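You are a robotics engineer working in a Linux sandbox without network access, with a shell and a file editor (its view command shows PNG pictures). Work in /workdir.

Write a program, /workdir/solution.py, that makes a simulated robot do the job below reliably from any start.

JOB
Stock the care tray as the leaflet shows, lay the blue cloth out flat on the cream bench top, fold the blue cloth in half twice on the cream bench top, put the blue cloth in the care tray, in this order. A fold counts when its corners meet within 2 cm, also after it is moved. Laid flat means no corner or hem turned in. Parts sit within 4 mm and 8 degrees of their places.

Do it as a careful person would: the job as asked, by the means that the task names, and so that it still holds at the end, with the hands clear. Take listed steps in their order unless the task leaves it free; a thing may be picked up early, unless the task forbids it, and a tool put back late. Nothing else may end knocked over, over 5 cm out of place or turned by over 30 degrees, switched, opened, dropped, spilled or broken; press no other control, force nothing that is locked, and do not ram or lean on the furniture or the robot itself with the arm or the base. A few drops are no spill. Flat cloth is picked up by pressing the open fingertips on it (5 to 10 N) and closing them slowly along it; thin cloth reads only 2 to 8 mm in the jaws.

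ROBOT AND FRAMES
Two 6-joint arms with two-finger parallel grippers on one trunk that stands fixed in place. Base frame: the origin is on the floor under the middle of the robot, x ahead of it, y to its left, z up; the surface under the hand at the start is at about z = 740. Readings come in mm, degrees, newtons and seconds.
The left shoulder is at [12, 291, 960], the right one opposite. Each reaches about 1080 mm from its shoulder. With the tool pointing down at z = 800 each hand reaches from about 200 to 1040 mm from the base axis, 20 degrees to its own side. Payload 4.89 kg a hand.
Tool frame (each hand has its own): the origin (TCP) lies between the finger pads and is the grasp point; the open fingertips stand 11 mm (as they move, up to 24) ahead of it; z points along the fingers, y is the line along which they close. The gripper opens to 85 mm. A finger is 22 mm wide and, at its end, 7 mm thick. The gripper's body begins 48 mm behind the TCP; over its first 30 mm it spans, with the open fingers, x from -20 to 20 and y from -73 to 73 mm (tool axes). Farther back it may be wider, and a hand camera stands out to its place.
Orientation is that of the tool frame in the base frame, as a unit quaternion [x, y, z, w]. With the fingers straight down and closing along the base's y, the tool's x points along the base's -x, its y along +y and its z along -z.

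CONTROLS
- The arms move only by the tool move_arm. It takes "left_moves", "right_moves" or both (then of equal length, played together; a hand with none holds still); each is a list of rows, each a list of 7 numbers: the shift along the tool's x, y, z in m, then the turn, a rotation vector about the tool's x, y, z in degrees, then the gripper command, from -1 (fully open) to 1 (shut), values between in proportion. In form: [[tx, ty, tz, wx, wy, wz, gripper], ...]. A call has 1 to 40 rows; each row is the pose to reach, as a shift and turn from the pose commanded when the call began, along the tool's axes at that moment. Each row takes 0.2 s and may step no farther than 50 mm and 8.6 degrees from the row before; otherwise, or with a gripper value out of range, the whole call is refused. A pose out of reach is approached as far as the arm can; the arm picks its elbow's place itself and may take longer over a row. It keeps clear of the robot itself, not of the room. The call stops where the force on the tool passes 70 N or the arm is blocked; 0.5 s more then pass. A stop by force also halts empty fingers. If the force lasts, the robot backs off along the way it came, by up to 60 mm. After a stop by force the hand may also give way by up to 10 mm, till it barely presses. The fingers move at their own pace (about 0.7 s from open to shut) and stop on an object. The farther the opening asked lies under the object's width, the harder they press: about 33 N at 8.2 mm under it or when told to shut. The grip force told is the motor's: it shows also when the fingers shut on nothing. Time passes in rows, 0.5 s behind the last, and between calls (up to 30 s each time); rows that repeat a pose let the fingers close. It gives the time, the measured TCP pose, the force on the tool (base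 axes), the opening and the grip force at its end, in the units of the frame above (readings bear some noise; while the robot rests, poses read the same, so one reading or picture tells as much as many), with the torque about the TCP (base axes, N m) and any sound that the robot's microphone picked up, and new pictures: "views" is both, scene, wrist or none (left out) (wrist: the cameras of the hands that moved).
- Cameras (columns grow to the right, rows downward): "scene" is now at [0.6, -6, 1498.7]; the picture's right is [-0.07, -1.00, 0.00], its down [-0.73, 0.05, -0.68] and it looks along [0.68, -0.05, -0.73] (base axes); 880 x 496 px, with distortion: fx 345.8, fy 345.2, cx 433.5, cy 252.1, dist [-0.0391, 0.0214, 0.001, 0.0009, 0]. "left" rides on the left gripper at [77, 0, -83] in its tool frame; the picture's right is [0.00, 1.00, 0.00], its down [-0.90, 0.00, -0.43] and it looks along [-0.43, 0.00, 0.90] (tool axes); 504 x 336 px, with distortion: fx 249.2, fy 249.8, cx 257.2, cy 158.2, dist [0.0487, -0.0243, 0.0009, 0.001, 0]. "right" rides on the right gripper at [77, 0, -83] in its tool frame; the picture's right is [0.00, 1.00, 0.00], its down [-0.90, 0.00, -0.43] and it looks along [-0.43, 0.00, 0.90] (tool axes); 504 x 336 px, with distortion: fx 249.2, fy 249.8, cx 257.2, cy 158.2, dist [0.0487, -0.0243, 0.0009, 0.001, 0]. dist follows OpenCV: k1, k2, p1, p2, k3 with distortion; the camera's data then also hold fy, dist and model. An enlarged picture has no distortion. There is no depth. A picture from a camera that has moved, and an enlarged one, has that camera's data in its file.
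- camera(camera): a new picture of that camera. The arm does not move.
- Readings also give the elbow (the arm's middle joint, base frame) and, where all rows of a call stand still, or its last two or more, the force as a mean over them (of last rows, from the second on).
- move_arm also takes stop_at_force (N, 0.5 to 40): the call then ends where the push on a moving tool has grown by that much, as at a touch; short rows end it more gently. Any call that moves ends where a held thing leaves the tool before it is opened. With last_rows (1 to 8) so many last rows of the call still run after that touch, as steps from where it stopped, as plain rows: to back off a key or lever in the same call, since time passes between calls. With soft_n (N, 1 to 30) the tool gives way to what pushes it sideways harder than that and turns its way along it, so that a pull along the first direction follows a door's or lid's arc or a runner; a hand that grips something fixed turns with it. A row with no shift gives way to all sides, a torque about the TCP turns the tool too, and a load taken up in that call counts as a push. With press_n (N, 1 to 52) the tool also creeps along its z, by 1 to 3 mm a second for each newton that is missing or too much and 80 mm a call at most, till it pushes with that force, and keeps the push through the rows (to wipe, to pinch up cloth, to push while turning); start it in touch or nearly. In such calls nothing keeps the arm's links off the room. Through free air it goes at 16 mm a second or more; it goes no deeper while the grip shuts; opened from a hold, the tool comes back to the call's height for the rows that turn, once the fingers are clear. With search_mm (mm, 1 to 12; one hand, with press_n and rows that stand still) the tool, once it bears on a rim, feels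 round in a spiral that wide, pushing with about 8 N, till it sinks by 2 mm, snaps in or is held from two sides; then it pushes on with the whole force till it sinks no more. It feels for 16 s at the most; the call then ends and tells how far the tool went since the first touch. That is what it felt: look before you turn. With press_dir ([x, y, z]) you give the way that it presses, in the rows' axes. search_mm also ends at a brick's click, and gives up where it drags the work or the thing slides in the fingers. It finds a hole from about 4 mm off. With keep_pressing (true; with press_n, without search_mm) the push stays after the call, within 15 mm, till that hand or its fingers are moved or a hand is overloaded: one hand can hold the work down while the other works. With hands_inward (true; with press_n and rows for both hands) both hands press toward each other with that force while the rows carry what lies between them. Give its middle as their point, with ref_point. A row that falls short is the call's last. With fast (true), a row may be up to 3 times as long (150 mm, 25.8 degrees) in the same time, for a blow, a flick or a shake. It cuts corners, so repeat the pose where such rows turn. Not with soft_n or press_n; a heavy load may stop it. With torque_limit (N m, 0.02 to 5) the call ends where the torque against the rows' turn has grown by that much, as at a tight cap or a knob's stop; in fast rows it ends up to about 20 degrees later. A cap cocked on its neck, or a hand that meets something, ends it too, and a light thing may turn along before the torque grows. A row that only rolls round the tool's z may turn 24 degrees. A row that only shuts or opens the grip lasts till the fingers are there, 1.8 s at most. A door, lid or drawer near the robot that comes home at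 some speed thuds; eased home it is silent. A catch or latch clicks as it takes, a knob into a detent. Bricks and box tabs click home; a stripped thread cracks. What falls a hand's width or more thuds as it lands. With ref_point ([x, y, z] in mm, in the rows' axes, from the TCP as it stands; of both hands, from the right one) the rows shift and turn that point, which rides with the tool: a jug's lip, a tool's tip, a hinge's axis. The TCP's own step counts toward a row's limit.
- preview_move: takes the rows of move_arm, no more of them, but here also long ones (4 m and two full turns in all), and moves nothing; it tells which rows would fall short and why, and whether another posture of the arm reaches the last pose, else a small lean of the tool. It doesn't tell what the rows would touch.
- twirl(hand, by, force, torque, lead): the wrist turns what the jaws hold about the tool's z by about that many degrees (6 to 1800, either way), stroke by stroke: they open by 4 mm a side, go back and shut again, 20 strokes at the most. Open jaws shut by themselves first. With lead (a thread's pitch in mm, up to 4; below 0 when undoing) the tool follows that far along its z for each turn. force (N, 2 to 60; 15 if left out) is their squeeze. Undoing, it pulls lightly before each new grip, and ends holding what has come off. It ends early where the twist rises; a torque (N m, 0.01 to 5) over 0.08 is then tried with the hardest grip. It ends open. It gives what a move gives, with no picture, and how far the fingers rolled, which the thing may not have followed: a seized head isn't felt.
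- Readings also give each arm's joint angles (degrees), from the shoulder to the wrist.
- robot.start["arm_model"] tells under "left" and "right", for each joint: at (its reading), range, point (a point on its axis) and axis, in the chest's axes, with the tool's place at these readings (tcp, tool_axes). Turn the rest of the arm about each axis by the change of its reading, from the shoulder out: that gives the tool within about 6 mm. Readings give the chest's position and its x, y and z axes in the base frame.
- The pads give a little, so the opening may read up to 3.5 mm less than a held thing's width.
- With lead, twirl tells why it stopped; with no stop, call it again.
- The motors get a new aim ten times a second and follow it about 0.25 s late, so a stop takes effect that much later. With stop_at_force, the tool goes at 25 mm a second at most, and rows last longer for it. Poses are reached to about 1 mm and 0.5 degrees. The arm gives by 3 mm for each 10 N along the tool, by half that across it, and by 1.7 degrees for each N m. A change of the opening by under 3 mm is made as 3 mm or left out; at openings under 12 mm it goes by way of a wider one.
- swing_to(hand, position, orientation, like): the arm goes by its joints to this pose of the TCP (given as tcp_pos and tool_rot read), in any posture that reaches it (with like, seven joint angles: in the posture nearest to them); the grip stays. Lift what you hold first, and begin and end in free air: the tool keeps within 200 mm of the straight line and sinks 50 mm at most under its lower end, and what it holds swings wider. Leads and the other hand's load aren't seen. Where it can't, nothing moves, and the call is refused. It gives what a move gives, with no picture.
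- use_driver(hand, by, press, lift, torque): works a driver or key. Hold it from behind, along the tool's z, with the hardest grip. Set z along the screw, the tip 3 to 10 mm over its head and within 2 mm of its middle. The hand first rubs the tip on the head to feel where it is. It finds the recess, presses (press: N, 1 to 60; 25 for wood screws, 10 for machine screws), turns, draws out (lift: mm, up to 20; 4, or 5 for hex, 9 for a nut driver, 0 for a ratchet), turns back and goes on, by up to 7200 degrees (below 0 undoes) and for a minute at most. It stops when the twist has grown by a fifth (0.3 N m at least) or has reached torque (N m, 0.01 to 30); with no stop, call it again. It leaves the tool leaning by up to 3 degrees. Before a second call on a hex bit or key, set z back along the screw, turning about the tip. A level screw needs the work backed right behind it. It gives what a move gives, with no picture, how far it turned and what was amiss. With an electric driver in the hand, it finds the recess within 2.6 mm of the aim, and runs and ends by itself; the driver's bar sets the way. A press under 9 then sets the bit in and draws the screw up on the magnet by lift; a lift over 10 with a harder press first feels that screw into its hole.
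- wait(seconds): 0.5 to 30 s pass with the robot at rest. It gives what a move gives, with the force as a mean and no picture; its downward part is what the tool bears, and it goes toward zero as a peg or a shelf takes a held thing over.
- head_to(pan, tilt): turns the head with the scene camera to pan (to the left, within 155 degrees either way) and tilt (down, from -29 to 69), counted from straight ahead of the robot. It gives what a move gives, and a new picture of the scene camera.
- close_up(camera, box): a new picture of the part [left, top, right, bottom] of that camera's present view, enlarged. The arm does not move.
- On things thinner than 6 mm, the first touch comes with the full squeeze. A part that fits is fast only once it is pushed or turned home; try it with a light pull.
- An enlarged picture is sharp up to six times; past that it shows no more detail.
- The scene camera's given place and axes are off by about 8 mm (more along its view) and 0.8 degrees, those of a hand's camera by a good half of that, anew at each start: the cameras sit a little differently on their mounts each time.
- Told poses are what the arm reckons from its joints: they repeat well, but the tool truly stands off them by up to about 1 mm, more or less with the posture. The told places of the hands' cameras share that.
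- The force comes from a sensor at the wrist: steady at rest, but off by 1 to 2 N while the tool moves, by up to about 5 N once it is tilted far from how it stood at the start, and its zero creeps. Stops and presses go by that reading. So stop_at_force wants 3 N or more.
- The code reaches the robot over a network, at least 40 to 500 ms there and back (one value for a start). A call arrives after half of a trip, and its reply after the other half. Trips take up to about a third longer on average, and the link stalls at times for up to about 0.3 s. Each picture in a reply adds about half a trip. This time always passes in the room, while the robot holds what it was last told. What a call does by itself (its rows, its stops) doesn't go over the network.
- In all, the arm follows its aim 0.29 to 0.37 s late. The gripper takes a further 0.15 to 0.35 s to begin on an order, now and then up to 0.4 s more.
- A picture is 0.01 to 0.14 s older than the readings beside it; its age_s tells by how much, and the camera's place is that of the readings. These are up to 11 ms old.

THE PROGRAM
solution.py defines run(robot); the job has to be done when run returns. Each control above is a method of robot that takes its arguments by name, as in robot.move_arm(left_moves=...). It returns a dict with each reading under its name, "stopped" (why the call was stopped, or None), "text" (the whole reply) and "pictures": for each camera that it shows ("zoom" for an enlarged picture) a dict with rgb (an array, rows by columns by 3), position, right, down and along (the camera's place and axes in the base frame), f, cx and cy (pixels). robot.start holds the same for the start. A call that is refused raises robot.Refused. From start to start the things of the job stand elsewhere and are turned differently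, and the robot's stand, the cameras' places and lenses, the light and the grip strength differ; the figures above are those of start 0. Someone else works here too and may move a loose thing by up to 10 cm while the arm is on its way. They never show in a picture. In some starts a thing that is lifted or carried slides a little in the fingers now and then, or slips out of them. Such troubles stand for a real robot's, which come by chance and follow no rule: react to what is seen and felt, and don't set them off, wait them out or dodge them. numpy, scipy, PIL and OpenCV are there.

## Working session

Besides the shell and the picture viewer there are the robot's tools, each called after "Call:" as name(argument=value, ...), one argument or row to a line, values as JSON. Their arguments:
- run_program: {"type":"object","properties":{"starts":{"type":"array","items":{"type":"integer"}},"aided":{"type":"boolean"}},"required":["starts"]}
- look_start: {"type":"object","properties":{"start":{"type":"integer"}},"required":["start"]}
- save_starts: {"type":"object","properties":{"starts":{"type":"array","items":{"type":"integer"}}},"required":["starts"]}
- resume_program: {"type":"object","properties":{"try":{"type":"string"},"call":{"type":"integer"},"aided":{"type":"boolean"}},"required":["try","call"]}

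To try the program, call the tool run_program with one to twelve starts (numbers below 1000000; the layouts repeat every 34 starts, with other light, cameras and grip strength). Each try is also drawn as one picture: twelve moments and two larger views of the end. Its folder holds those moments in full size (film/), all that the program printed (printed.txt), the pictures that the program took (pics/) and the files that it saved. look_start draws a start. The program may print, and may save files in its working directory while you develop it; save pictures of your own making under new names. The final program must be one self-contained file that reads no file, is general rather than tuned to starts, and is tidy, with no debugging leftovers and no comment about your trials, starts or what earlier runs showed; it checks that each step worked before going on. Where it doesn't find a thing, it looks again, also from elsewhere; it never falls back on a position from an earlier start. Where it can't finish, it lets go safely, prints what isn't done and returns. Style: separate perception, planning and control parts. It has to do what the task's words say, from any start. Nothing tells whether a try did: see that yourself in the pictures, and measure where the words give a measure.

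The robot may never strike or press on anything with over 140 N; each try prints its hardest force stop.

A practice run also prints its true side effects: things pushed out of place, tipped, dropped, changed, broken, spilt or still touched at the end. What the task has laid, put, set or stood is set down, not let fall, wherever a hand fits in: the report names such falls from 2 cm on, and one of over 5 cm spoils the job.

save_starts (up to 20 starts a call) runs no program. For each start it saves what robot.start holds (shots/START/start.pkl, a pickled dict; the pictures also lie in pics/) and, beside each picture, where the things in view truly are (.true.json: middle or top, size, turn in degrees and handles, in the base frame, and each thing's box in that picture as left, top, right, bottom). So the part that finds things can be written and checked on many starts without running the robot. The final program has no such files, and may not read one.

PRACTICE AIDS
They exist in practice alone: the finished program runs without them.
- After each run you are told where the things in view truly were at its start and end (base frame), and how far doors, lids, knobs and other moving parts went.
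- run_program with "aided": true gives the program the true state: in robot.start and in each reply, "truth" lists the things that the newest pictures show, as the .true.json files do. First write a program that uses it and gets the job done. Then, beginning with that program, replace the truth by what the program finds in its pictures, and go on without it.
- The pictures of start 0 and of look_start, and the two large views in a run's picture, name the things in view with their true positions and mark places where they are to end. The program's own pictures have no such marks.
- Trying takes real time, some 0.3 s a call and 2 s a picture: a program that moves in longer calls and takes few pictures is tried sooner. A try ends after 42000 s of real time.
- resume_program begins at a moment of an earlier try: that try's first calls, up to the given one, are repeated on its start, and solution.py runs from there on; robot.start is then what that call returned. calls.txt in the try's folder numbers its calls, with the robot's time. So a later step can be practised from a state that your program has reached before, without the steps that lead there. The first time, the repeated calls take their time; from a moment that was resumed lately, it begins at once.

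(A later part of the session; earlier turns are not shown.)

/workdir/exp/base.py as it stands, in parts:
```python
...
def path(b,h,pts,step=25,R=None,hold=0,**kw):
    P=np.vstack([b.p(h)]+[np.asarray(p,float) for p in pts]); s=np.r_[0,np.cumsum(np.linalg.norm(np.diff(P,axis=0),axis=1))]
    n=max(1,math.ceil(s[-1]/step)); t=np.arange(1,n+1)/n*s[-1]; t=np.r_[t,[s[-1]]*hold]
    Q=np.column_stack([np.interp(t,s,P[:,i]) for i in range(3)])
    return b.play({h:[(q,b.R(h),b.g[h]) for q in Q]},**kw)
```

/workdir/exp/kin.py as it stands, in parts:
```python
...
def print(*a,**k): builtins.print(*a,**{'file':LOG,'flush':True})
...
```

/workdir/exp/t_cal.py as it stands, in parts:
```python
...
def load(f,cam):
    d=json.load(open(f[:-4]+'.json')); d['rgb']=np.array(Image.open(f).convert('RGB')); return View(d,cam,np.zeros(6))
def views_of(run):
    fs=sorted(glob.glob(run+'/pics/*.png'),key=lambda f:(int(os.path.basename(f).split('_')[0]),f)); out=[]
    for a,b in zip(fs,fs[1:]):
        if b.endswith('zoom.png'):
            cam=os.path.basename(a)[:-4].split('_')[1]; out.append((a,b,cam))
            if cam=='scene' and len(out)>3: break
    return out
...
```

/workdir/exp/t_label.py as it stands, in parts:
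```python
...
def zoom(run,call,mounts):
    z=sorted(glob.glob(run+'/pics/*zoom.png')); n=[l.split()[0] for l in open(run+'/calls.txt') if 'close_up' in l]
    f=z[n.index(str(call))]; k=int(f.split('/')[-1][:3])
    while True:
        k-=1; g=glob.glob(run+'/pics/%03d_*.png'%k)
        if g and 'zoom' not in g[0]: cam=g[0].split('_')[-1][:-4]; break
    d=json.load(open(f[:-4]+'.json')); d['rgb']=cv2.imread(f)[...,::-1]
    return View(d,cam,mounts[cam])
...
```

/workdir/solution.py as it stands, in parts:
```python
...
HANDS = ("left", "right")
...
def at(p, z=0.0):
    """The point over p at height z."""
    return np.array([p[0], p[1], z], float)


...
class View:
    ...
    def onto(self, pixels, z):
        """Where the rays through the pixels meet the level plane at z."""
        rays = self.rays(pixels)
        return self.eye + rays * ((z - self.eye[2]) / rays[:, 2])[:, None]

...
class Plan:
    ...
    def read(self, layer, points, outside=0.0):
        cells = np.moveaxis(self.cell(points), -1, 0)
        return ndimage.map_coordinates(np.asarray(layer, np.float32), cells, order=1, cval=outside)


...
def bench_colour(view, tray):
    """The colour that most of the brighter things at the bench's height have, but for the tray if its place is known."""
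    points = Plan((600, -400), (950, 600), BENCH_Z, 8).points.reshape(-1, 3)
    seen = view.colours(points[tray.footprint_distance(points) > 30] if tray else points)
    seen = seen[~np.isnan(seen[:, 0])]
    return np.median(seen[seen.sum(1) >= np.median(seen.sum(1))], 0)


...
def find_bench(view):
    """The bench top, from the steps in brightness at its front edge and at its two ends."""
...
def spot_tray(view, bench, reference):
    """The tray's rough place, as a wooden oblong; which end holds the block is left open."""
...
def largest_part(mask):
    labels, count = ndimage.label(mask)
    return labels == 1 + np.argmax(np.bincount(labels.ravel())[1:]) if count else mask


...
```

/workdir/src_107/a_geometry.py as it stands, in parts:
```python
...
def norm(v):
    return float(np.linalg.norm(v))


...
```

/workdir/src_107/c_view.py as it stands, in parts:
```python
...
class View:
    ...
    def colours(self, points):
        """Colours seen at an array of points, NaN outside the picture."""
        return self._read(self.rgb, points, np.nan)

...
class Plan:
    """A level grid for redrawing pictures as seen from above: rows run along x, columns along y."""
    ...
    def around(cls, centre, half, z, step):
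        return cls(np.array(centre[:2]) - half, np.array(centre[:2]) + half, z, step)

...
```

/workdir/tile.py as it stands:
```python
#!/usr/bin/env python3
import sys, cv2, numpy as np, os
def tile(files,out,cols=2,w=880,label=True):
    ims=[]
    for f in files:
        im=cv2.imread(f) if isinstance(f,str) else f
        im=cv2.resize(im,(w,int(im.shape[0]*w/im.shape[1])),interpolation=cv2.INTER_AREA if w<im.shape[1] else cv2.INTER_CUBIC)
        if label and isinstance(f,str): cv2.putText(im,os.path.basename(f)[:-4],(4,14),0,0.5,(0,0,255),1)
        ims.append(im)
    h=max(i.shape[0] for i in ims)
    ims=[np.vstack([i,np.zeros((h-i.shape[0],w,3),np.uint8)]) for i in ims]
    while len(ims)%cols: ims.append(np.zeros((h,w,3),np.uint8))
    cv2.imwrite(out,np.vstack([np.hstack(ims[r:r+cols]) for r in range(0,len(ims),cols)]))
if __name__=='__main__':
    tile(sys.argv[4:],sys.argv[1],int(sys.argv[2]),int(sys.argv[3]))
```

```bash
cd /workdir && cat > exp/t_107.py <<'E'
import numpy as np
D={157:([719,-208,-88],[[802,-310,-88],[750,-311,-88],[692,-314,-87],[635,-290],[638,-342]],[710,-161],[[637,-233,750],[635,-227,747],[644,-233,753],[647,-238,750]]),
158:([620,-55,-92],[[694,-162,-92],[642,-161,-92],[585,-159,-96],[531,-131],[530,-183]],[614,-11],[[541,-81,747],[543,-77,747],[543,-75,753],[547,-79,750]]),
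159:([715,-145,-91],[[791,-250,-91],[739,-249,-91],[682,-249,-90],[627,-223],[626,-275]],[709,-96],[[643,-168,751],[643,-169,752],[641,-169,754],[638,-165,747]]),
160:([663,-136,-90],[[742,-240,-92],[690,-241,-89],[633,-241,-89],[577,-215],[577,-267]],[661,-89],[[590,-161,752],[594,-164,747],[595,-164,747],[602,-163,747]]),
161:([720,-110,-96],[[786,-222,-97],[735,-217,-95],[678,-211,-95],[626,-180],[619,-232]],[722,-64],[[648,-126,753],[651,-129,751],[642,-128,752],[641,-126,747]]),
162:([655,-142,-89],[[735,-246,-87],[683,-247,-89],[626,-248,-89],[570,-224],[570,-275]],[644,-92],[[582,-170,755],[580,-168,748],[579,-170,747],[585,-160,761]]),
163:([670,-28,94],[[585,71,94],[636,75,93],[693,79,95],[751,58],[746,110]],[666,-66],[[606,-145,759],[600,-136,747],[600,-139,752],[607,-145,748]]),
164:([705,-130,-98],[[767,-244,-98],[715,-237,-98],[659,-229,-98],[607,-195],[600,-248]],[705,-84],[[626,-142,747],[631,-139,756],[629,-150,750],[626,-140,750]]),
165:([678,-56,-87],[[760,-158,-88],[708,-160,-87],[652,-163,-87],[595,-140],[598,-192]],[666,-8],[[604,-88,751],[598,-77,748],[597,-80,747],[607,-83,760]]),
166:([624,-238,-90],[[703,-343,-89],[651,-342,-89],[594,-344,-89],[537,-317],[538,-369]],[616,-186],[[550,-258,752],[551,-257,760],[552,-263,758],[551,-260,757]]),
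167:([691,-191,-85],[[778,-288,-83],[726,-294,-85],[669,-299,-85],[612,-278],[616,-330]],[681,-142],[[617,-220,753],[623,-221,747],[624,-222,757],[629,-224,751]]),
168:([630,-137,-86],[[714,-237,-86],[663,-240,-88],[607,-245,-85],[549,-222],[552,-275]],[621,-93],[[555,-164,762],[555,-168,757],[551,-165,756],[554,-163,747]])}
L={}
for s,(t,I,m,C) in D.items():
    a=np.radians(t[2]); R=np.array([[np.cos(a),np.sin(a)],[-np.sin(a),np.cos(a)]]); L[s]=np.array([R@(np.array(i[:2])-t[:2]) for i in I])
M=np.median(list(L.values()),0)
for s,(t,I,m,C) in D.items():
    C=np.array(C,float); print(s,'corner gap %.1f'%np.linalg.norm(C[:,None]-C,axis=2).max(),'| part offset from median seat %.1f'%np.linalg.norm(L[s]-M,axis=1).max(),'| yaw',max(abs(i[2]-t[2]) for i in I[:3]))
E
python3 exp/t_107.py; python3 - <<'E'
import glob,cv2,numpy as np
ims=[]
for r in sorted(glob.glob('/workdir/runs/107_*')):
    fs=sorted(glob.glob(r+'/pics/*zoom.png'),key=lambda f:int(f.split('/')[-1].split('_')[0])); im=cv2.resize(cv2.imread(fs[-2]),(390,270)); cv2.putText(im,r[-3:]+' '+fs[-2].split('/')[-1][:-9],(4,20),0,0.7,(0,0,255),2); ims.append(im)
cv2.imwrite('/workdir/v/a.png',np.vstack([np.hstack(ims[i:i+4]) for i in (0,4,8)]))
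E
```

```text
157 corner gap 16.6 | part offset from median seat 1.7 | yaw 1
158 corner gap 8.7 | part offset from median seat 1.4 | yaw 4
159 corner gap 8.6 | part offset from median seat 1.5 | yaw 1
160 corner gap 13.2 | part offset from median seat 1.3 | yaw 2
161 corner gap 11.2 | part offset from median seat 1.0 | yaw 1
162 corner gap 18.2 | part offset from median seat 1.2 | yaw 2
163 corner gap 16.2 | part offset from median seat 1.6 | yaw 1
164 corner gap 12.7 | part offset from median seat 1.8 | yaw 0
165 corner gap 16.7 | part offset from median seat 2.0 | yaw 1
166 corner gap 8.1 | part offset from median seat 1.4 | yaw 1
167 corner gap 12.8 | part offset from median seat 0.6 | yaw 2
168 corner gap 15.1 | part offset from median seat 1.5 | yaw 2
```

View /workdir/v/a.png

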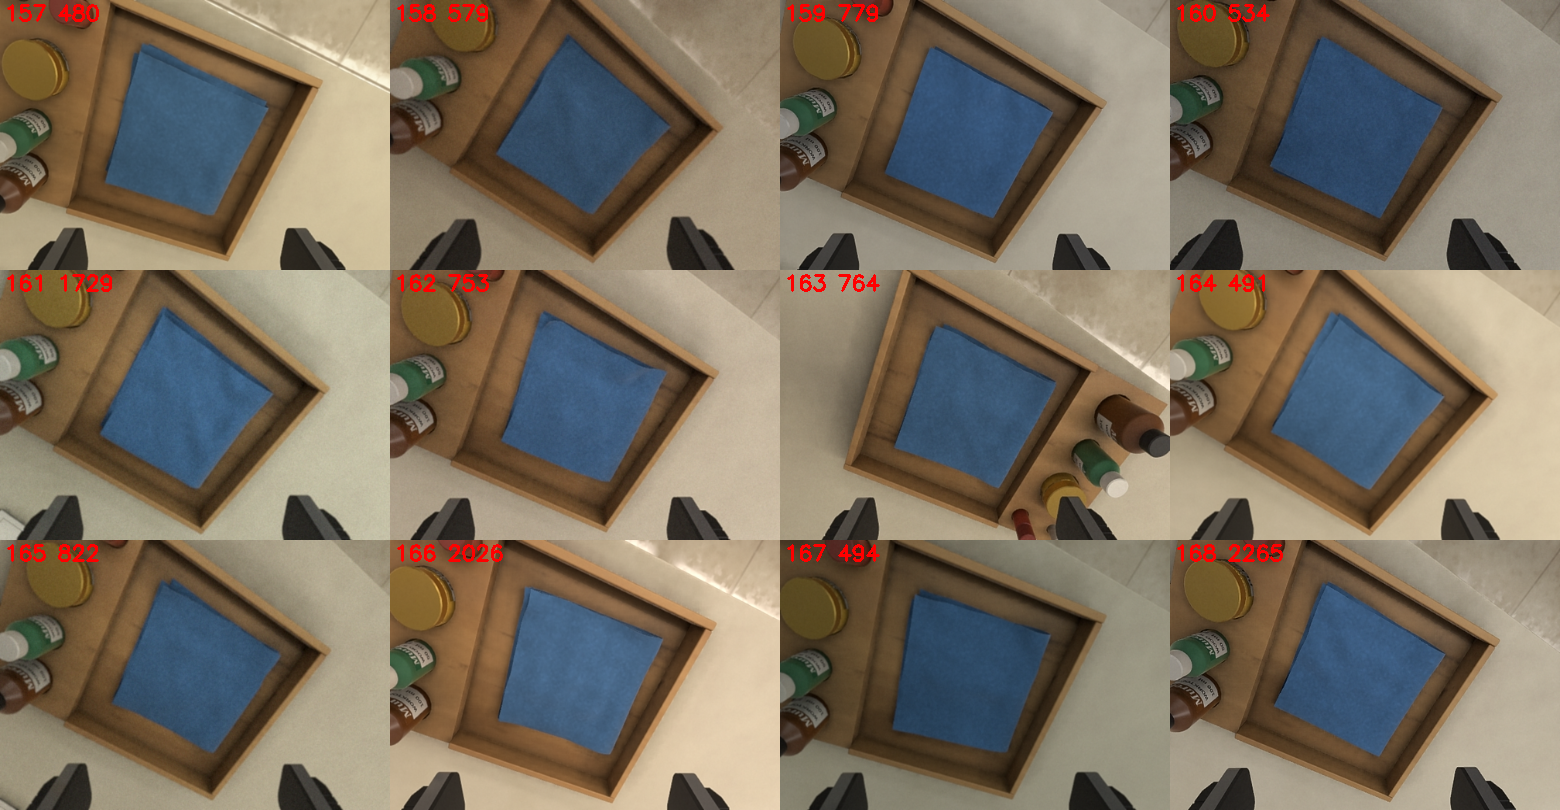

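View /workdir/runs/107_start166/film.png

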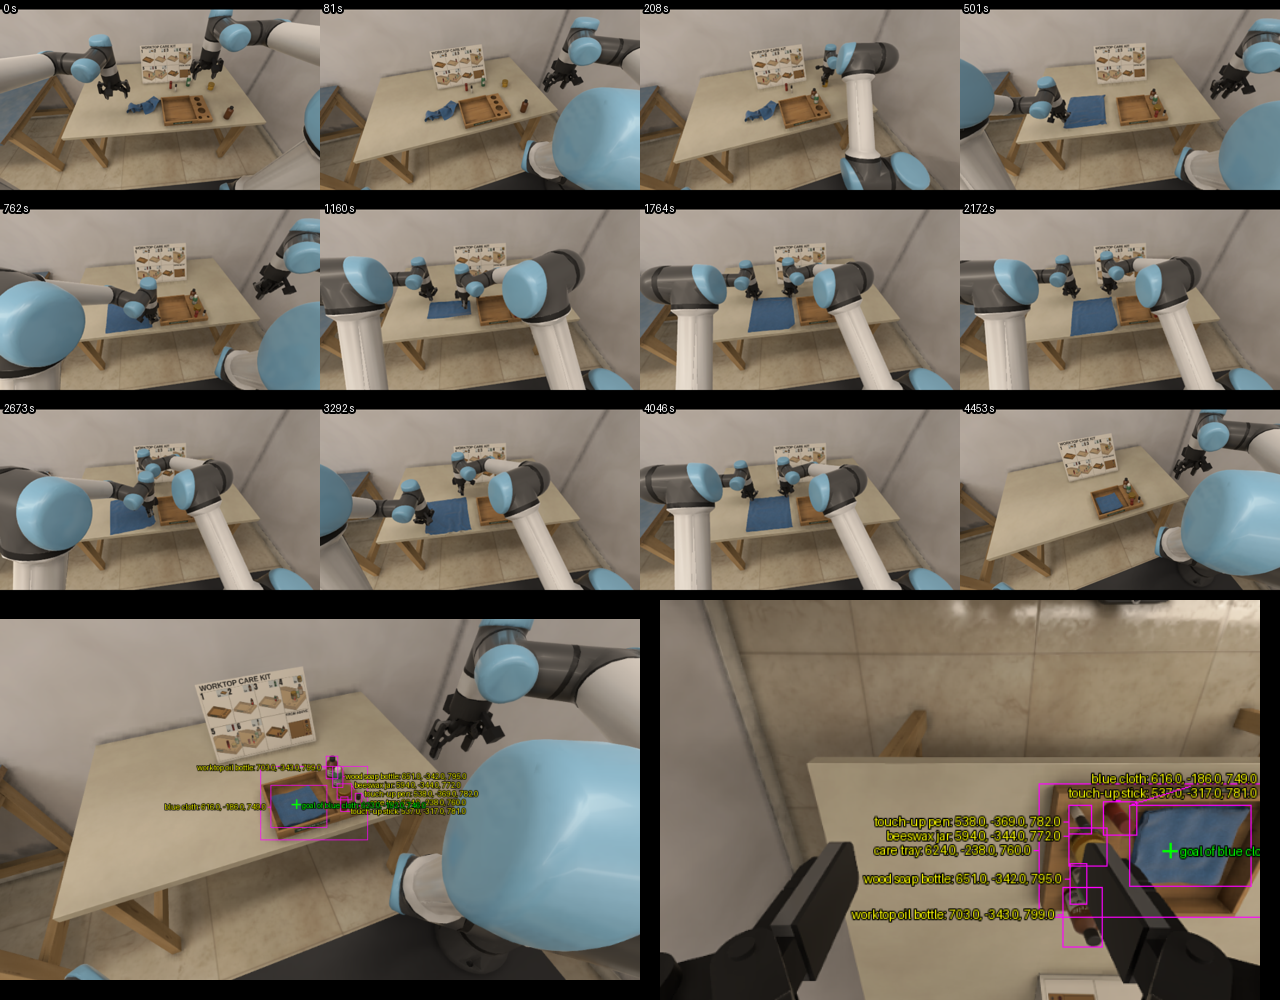

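```bash
cd /workdir && cp solution.py final/solution_107.py && cat > exp/t_rej.py <<'E'
import sys,pickle; __name__='m'
exec(open('/workdir/exp/t_cal.py').read())
RUN='runs/'+sys.argv[1]
vs=views_of(RUN); whole=load(vs[0][0],'scene'); bench=find_bench(whole); tray=spot_tray(whole,bench,bench_colour(whole,None))
refs={c:bench_colour(load(a,c),tray) for a,b,c in vs[1:-1]}
fs=sorted(glob.glob(RUN+'/pics/*.png'),key=lambda f:(int(os.path.basename(f).split('_')[0]),f)); out=[]
for a,b in zip(fs,fs[1:]):
    cam=os.path.basename(a)[:-4].split('_')[1]
    if not b.endswith('zoom.png') or cam not in HANDS: continue
    v=load(b,cam); im=v.rgb[::3,::3]; blue=(im[...,2]>1.35*im[...,0])&(im[...,2]>50)
    if blue.mean()<0.02: continue
    ys,xs=np.nonzero(largest_part(blue)); P=v.onto(np.column_stack([xs,ys])*3,744)
    (c,(w,h),ang)=cv2.minAreaRect(P[:,:2].astype(np.float32)); hull=cv2.contourArea(cv2.convexHull(P[:,:2].astype(np.float32)))
    out.append((b,round(min(w,h)),round(max(w,h)),round(hull/max(w*h,1),2),round(norm(v.eye-at(c,744)))))
pickle.dump(out,open(RUN+'/looks.pkl','wb'))
print(RUN,' '.join('%s:%s'%(os.path.basename(o[0])[:-9],'peer' if o[4]<275 else '%dx%d'%o[1:3]) for i,o in enumerate(out) if (130<o[1]<175 and o[3]>0.88 and o[4]>275) or (o[4]<275 and 130<out[i-1][1]<175)))
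E
for s in 161 162 163 165 166 168 159; do python3 exp/t_rej.py 107_start$s & done; wait
```

```text
runs/107_start162 421:149x302 424:peer 440:149x301 452:148x299 455:147x301 473:154x155 476:peer 479:151x151 652:147x298 656:peer 671:148x297 686:146x294 689:145x296 706:149x153 709:peer 721:149x150 732:149x150 735:149x149 753:149x153 756:peer
runs/107_start163 379:148x309 382:peer 398:150x305 412:149x305 415:148x304 418:148x305 437:151x157 440:peer 443:149x153 663:152x302 666:peer 681:151x298 692:150x300 695:149x300 698:150x299 716:152x157 719:peer 731:153x159 743:153x153 746:152x154 764:150x152 767:peer
runs/107_start159 422:148x302 425:peer 440:148x303 452:147x302 455:147x304 473:150x153 477:peer 489:152x152 500:152x153 504:151x152 682:149x298 686:peer 700:148x297 711:147x295 714:148x296 732:149x155 735:peer 747:151x151 758:151x151 761:150x151 779:157x159 782:peer
runs/107_start165 441:147x299 444:peer 459:145x298 471:145x291 474:145x295 492:145x156 495:144x153 507:136x139 726:147x297 729:peer 743:146x292 754:144x295 757:144x295 775:147x151 778:peer 789:148x149 801:146x148 804:145x148 822:153x154 826:peer
runs/107_start161 572:147x299 575:peer 590:147x301 604:145x298 607:145x299 610:146x298 628:150x151 631:peer 634:148x148 669:138x150 703:145x145 804:153x304 1350:147x298 1353:peer 1359:148x296 1373:144x292 1387:144x294 1390:143x293 1406:153x288 1442:140x288 1634:151x295 1637:peer 1651:151x296 1662:147x294 1665:146x296 1682:147x150 1685:peer 1697:145x153 1708:146x151 1711:145x152 1729:153x161 1732:peer
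runs/107_start168 485:150x297 488:peer 503:150x297 515:147x293 518:147x297 536:148x155 539:peer 542:146x152 2169:148x297 2172:peer 2187:150x300 2198:147x298 2201:146x299 2218:149x152 2221:peer 2232:149x150 2243:148x151 2247:149x150 2265:156x158 2268:peer
runs/107_start166 597:151x307 600:peer 616:150x301 630:149x298 633:149x301 651:152x161 654:149x157 693:147x293 1378:152x303 1381:peer 1389:151x300 1403:151x310 1415:148x301 1429:149x310 1645:150x305 1648:peer 1651:147x302 1662:145x298 1676:146x304 1929:150x300 1932:peer 1947:149x299 1959:148x297 1962:147x298 1979:150x153 1983:peer 1994:151x153 2005:150x151 2008:149x152 2026:152x155 2029:peer
```

```bash
cd /workdir && R=runs/107_start; python3 tile.py v/a.png 4 390 ${R}162/pics/473_zoom.png ${R}162/pics/476_zoom.png ${R}163/pics/437_zoom.png ${R}163/pics/440_zoom.png ${R}161/pics/628_zoom.png ${R}161/pics/631_zoom.png ${R}168/pics/536_zoom.png ${R}168/pics/539_zoom.png ${R}165/pics/492_zoom.png ${R}166/pics/651_zoom.png $(ls ${R}159/pics/5[12]?_scene.png | tail -1)
```

```text
(no output)
```

View /workdir/v/a.png

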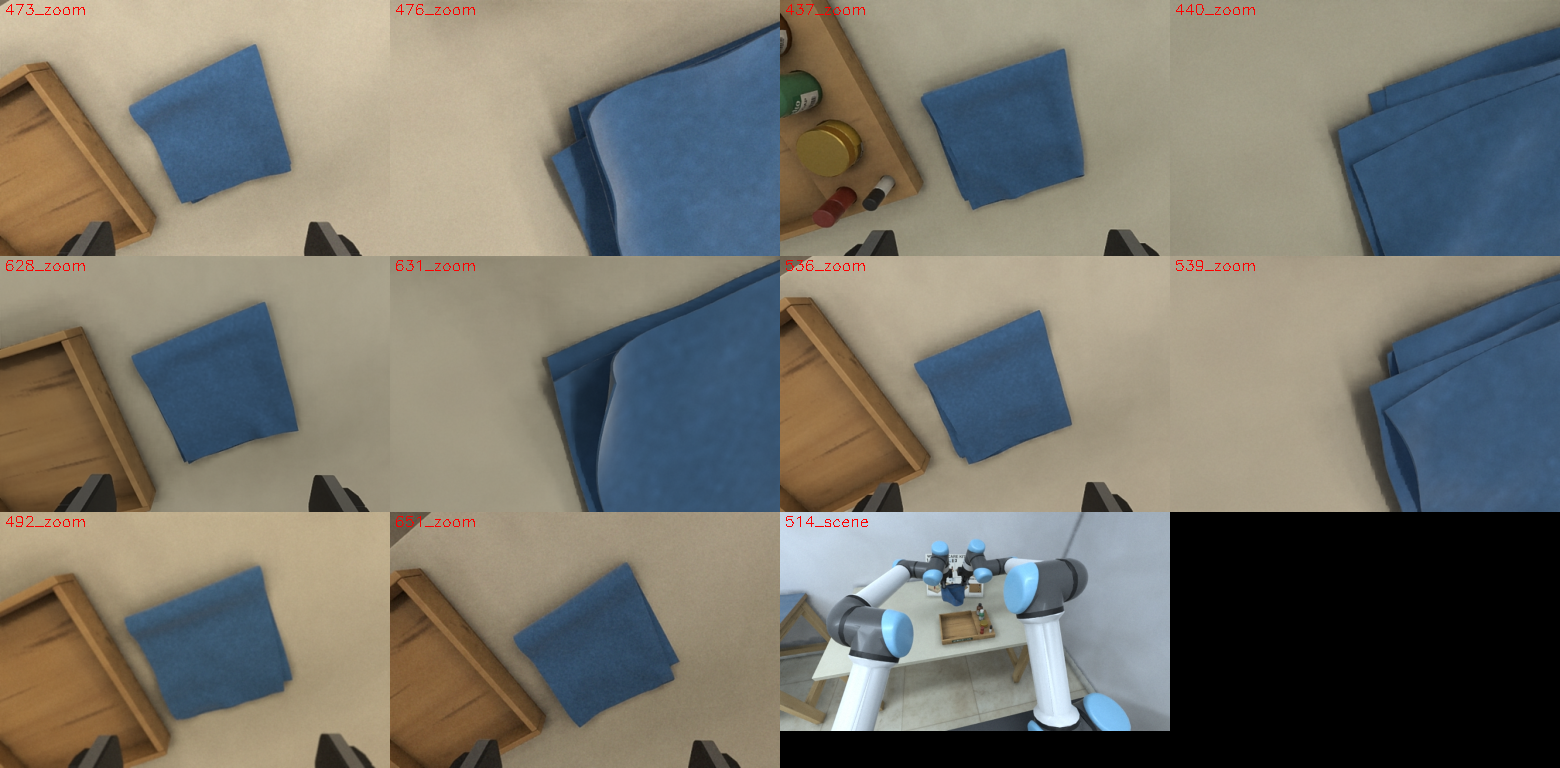

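```bash
cd /workdir && cat > exp/t_seq.py <<'E'
import sys,pickle; __name__='m'
exec(open('/workdir/exp/t_cal.py').read())
RUN='runs/'+sys.argv[1]; lo,hi=int(sys.argv[2]),int(sys.argv[3]); W=int(sys.argv[4]) if len(sys.argv)>4 else 130
L=[o for o in pickle.load(open(RUN+'/looks.pkl','rb')) if o[4]>300 and lo<=int(os.path.basename(o[0])[:-9])<=hi]; ims=[]
for o in L:
    v=load(o[0],'left'); im=v.rgb[::3,::3]; blue=(im[...,2]>1.35*im[...,0])&(im[...,2]>50); ys,xs=np.nonzero(largest_part(blue)); c=v.onto(np.column_stack([xs,ys])*3,744).mean(0)
    im=np.ascontiguousarray((np.nan_to_num(v.colours(Plan.around(c,215,742,1.0).points))*1.3).clip(0,255)[::-1,::-1,::-1].astype(np.uint8))
    im=cv2.resize(im,(W,W),interpolation=cv2.INTER_AREA); cv2.putText(im,os.path.basename(o[0])[:-9],(2,12),0,0.45,(0,0,255),1); ims.append(im)
n=1560//W
while len(ims)%n: ims.append(ims[0]*0)
cv2.imwrite('v/a.png',np.vstack([np.hstack(ims[i:i+n]) for i in range(0,len(ims),n)])); print(len(L))
E
python3 exp/t_seq.py 107_start168 536 2170
```

```text
139
```

View /workdir/v/a.png

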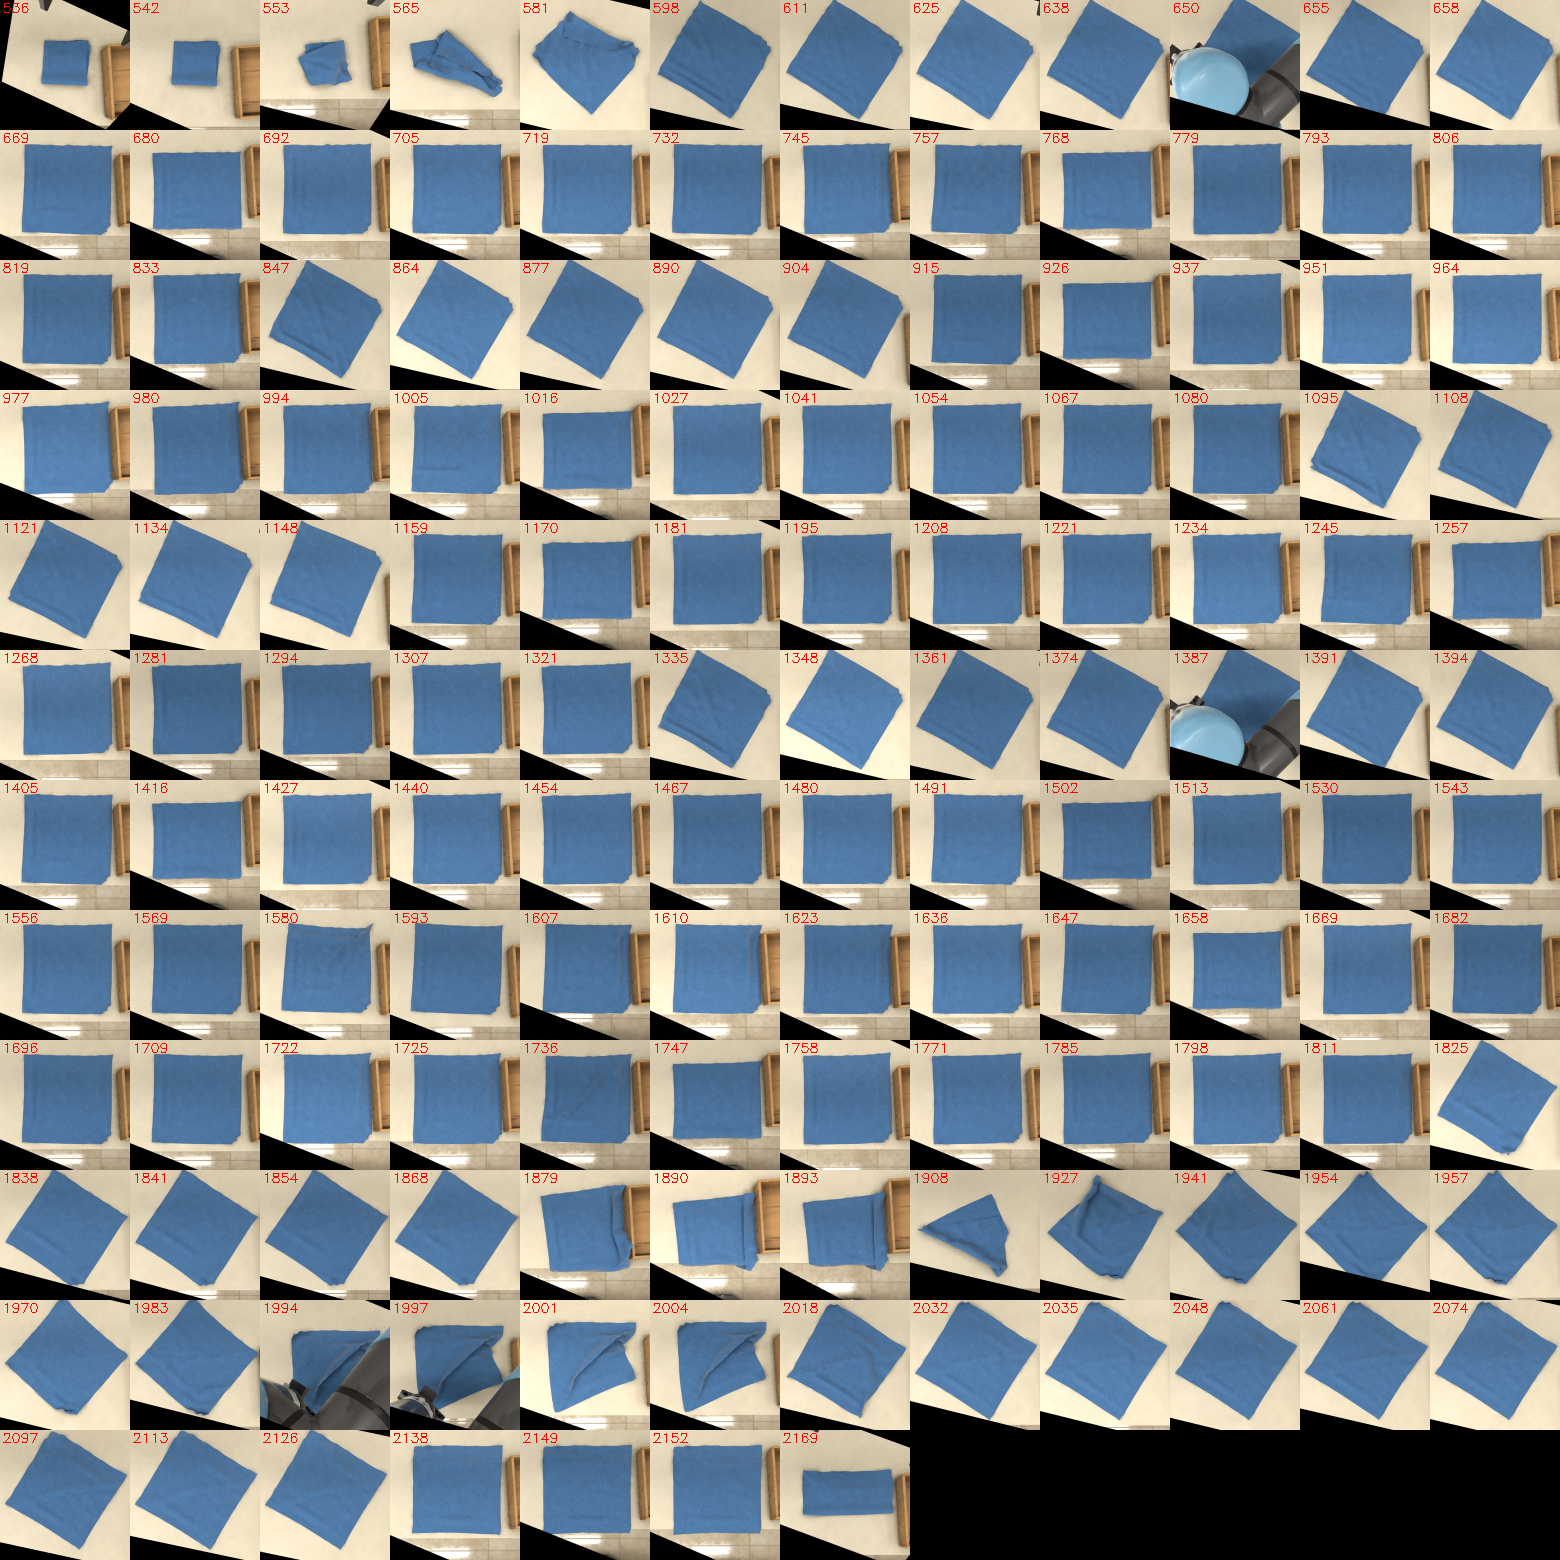

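```bash
cd /workdir; python3 exp/t_seq.py 107_start166 200 1930 110 && cp v/a.png v/b.png; python3 exp/t_seq.py 107_start161 200 1640 110 && cp v/a.png v/c.png; cat exp/t_knot.py
```

```text
145
123
import sys; args=sys.argv[1:]; __name__='m'
exec(open('/workdir/exp/t_cal.py').read())
import subprocess
run=args[0]; lo,hi,every=map(int,args[1:4])
num=lambda f:int(os.path.basename(f).split('_')[0])
fs=[f for f in sorted(glob.glob('runs/%s/pics/*_zoom.png'%run),key=num) if lo<=num(f)<=hi and json.load(open(f[:-4]+'.json'))['position'][2]>1130][::every]
bench=Bench((300,0,740),0); out=[]
for f in fs:
    v=load(f,'left'); ref=np.median(v.rgb[v.rgb.sum(2)>np.percentile(v.rgb.sum(2),60)],0)
    o=see_cloth([v],[ref],v.onto(v.size/2,740)[0],bench)
    K=o.corners(); b,i=max((o.bluntness(c),i) for i,c in enumerate(K)); fr=Placed(K[i],bearing(K[i]-o.centre)-45)
    s=np.arange(35,-85,-0.5); P=fr.centre+UP*2+s[:,None,None]*fr.axes[0]+s[:,None]*fr.axes[1]
    im=np.nan_to_num(v.colours(P)); im=((im-35)*2.2).clip(0,255).astype(np.uint8)[:,:,::-1]
    n='v/q%d_b%d_s%d.png'%(num(f),b,min(side_lengths(K))); cv2.imwrite(n,im); out.append(n)
subprocess.run(['python3','tile.py','v/a.png','8','240']+out[:32])
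```

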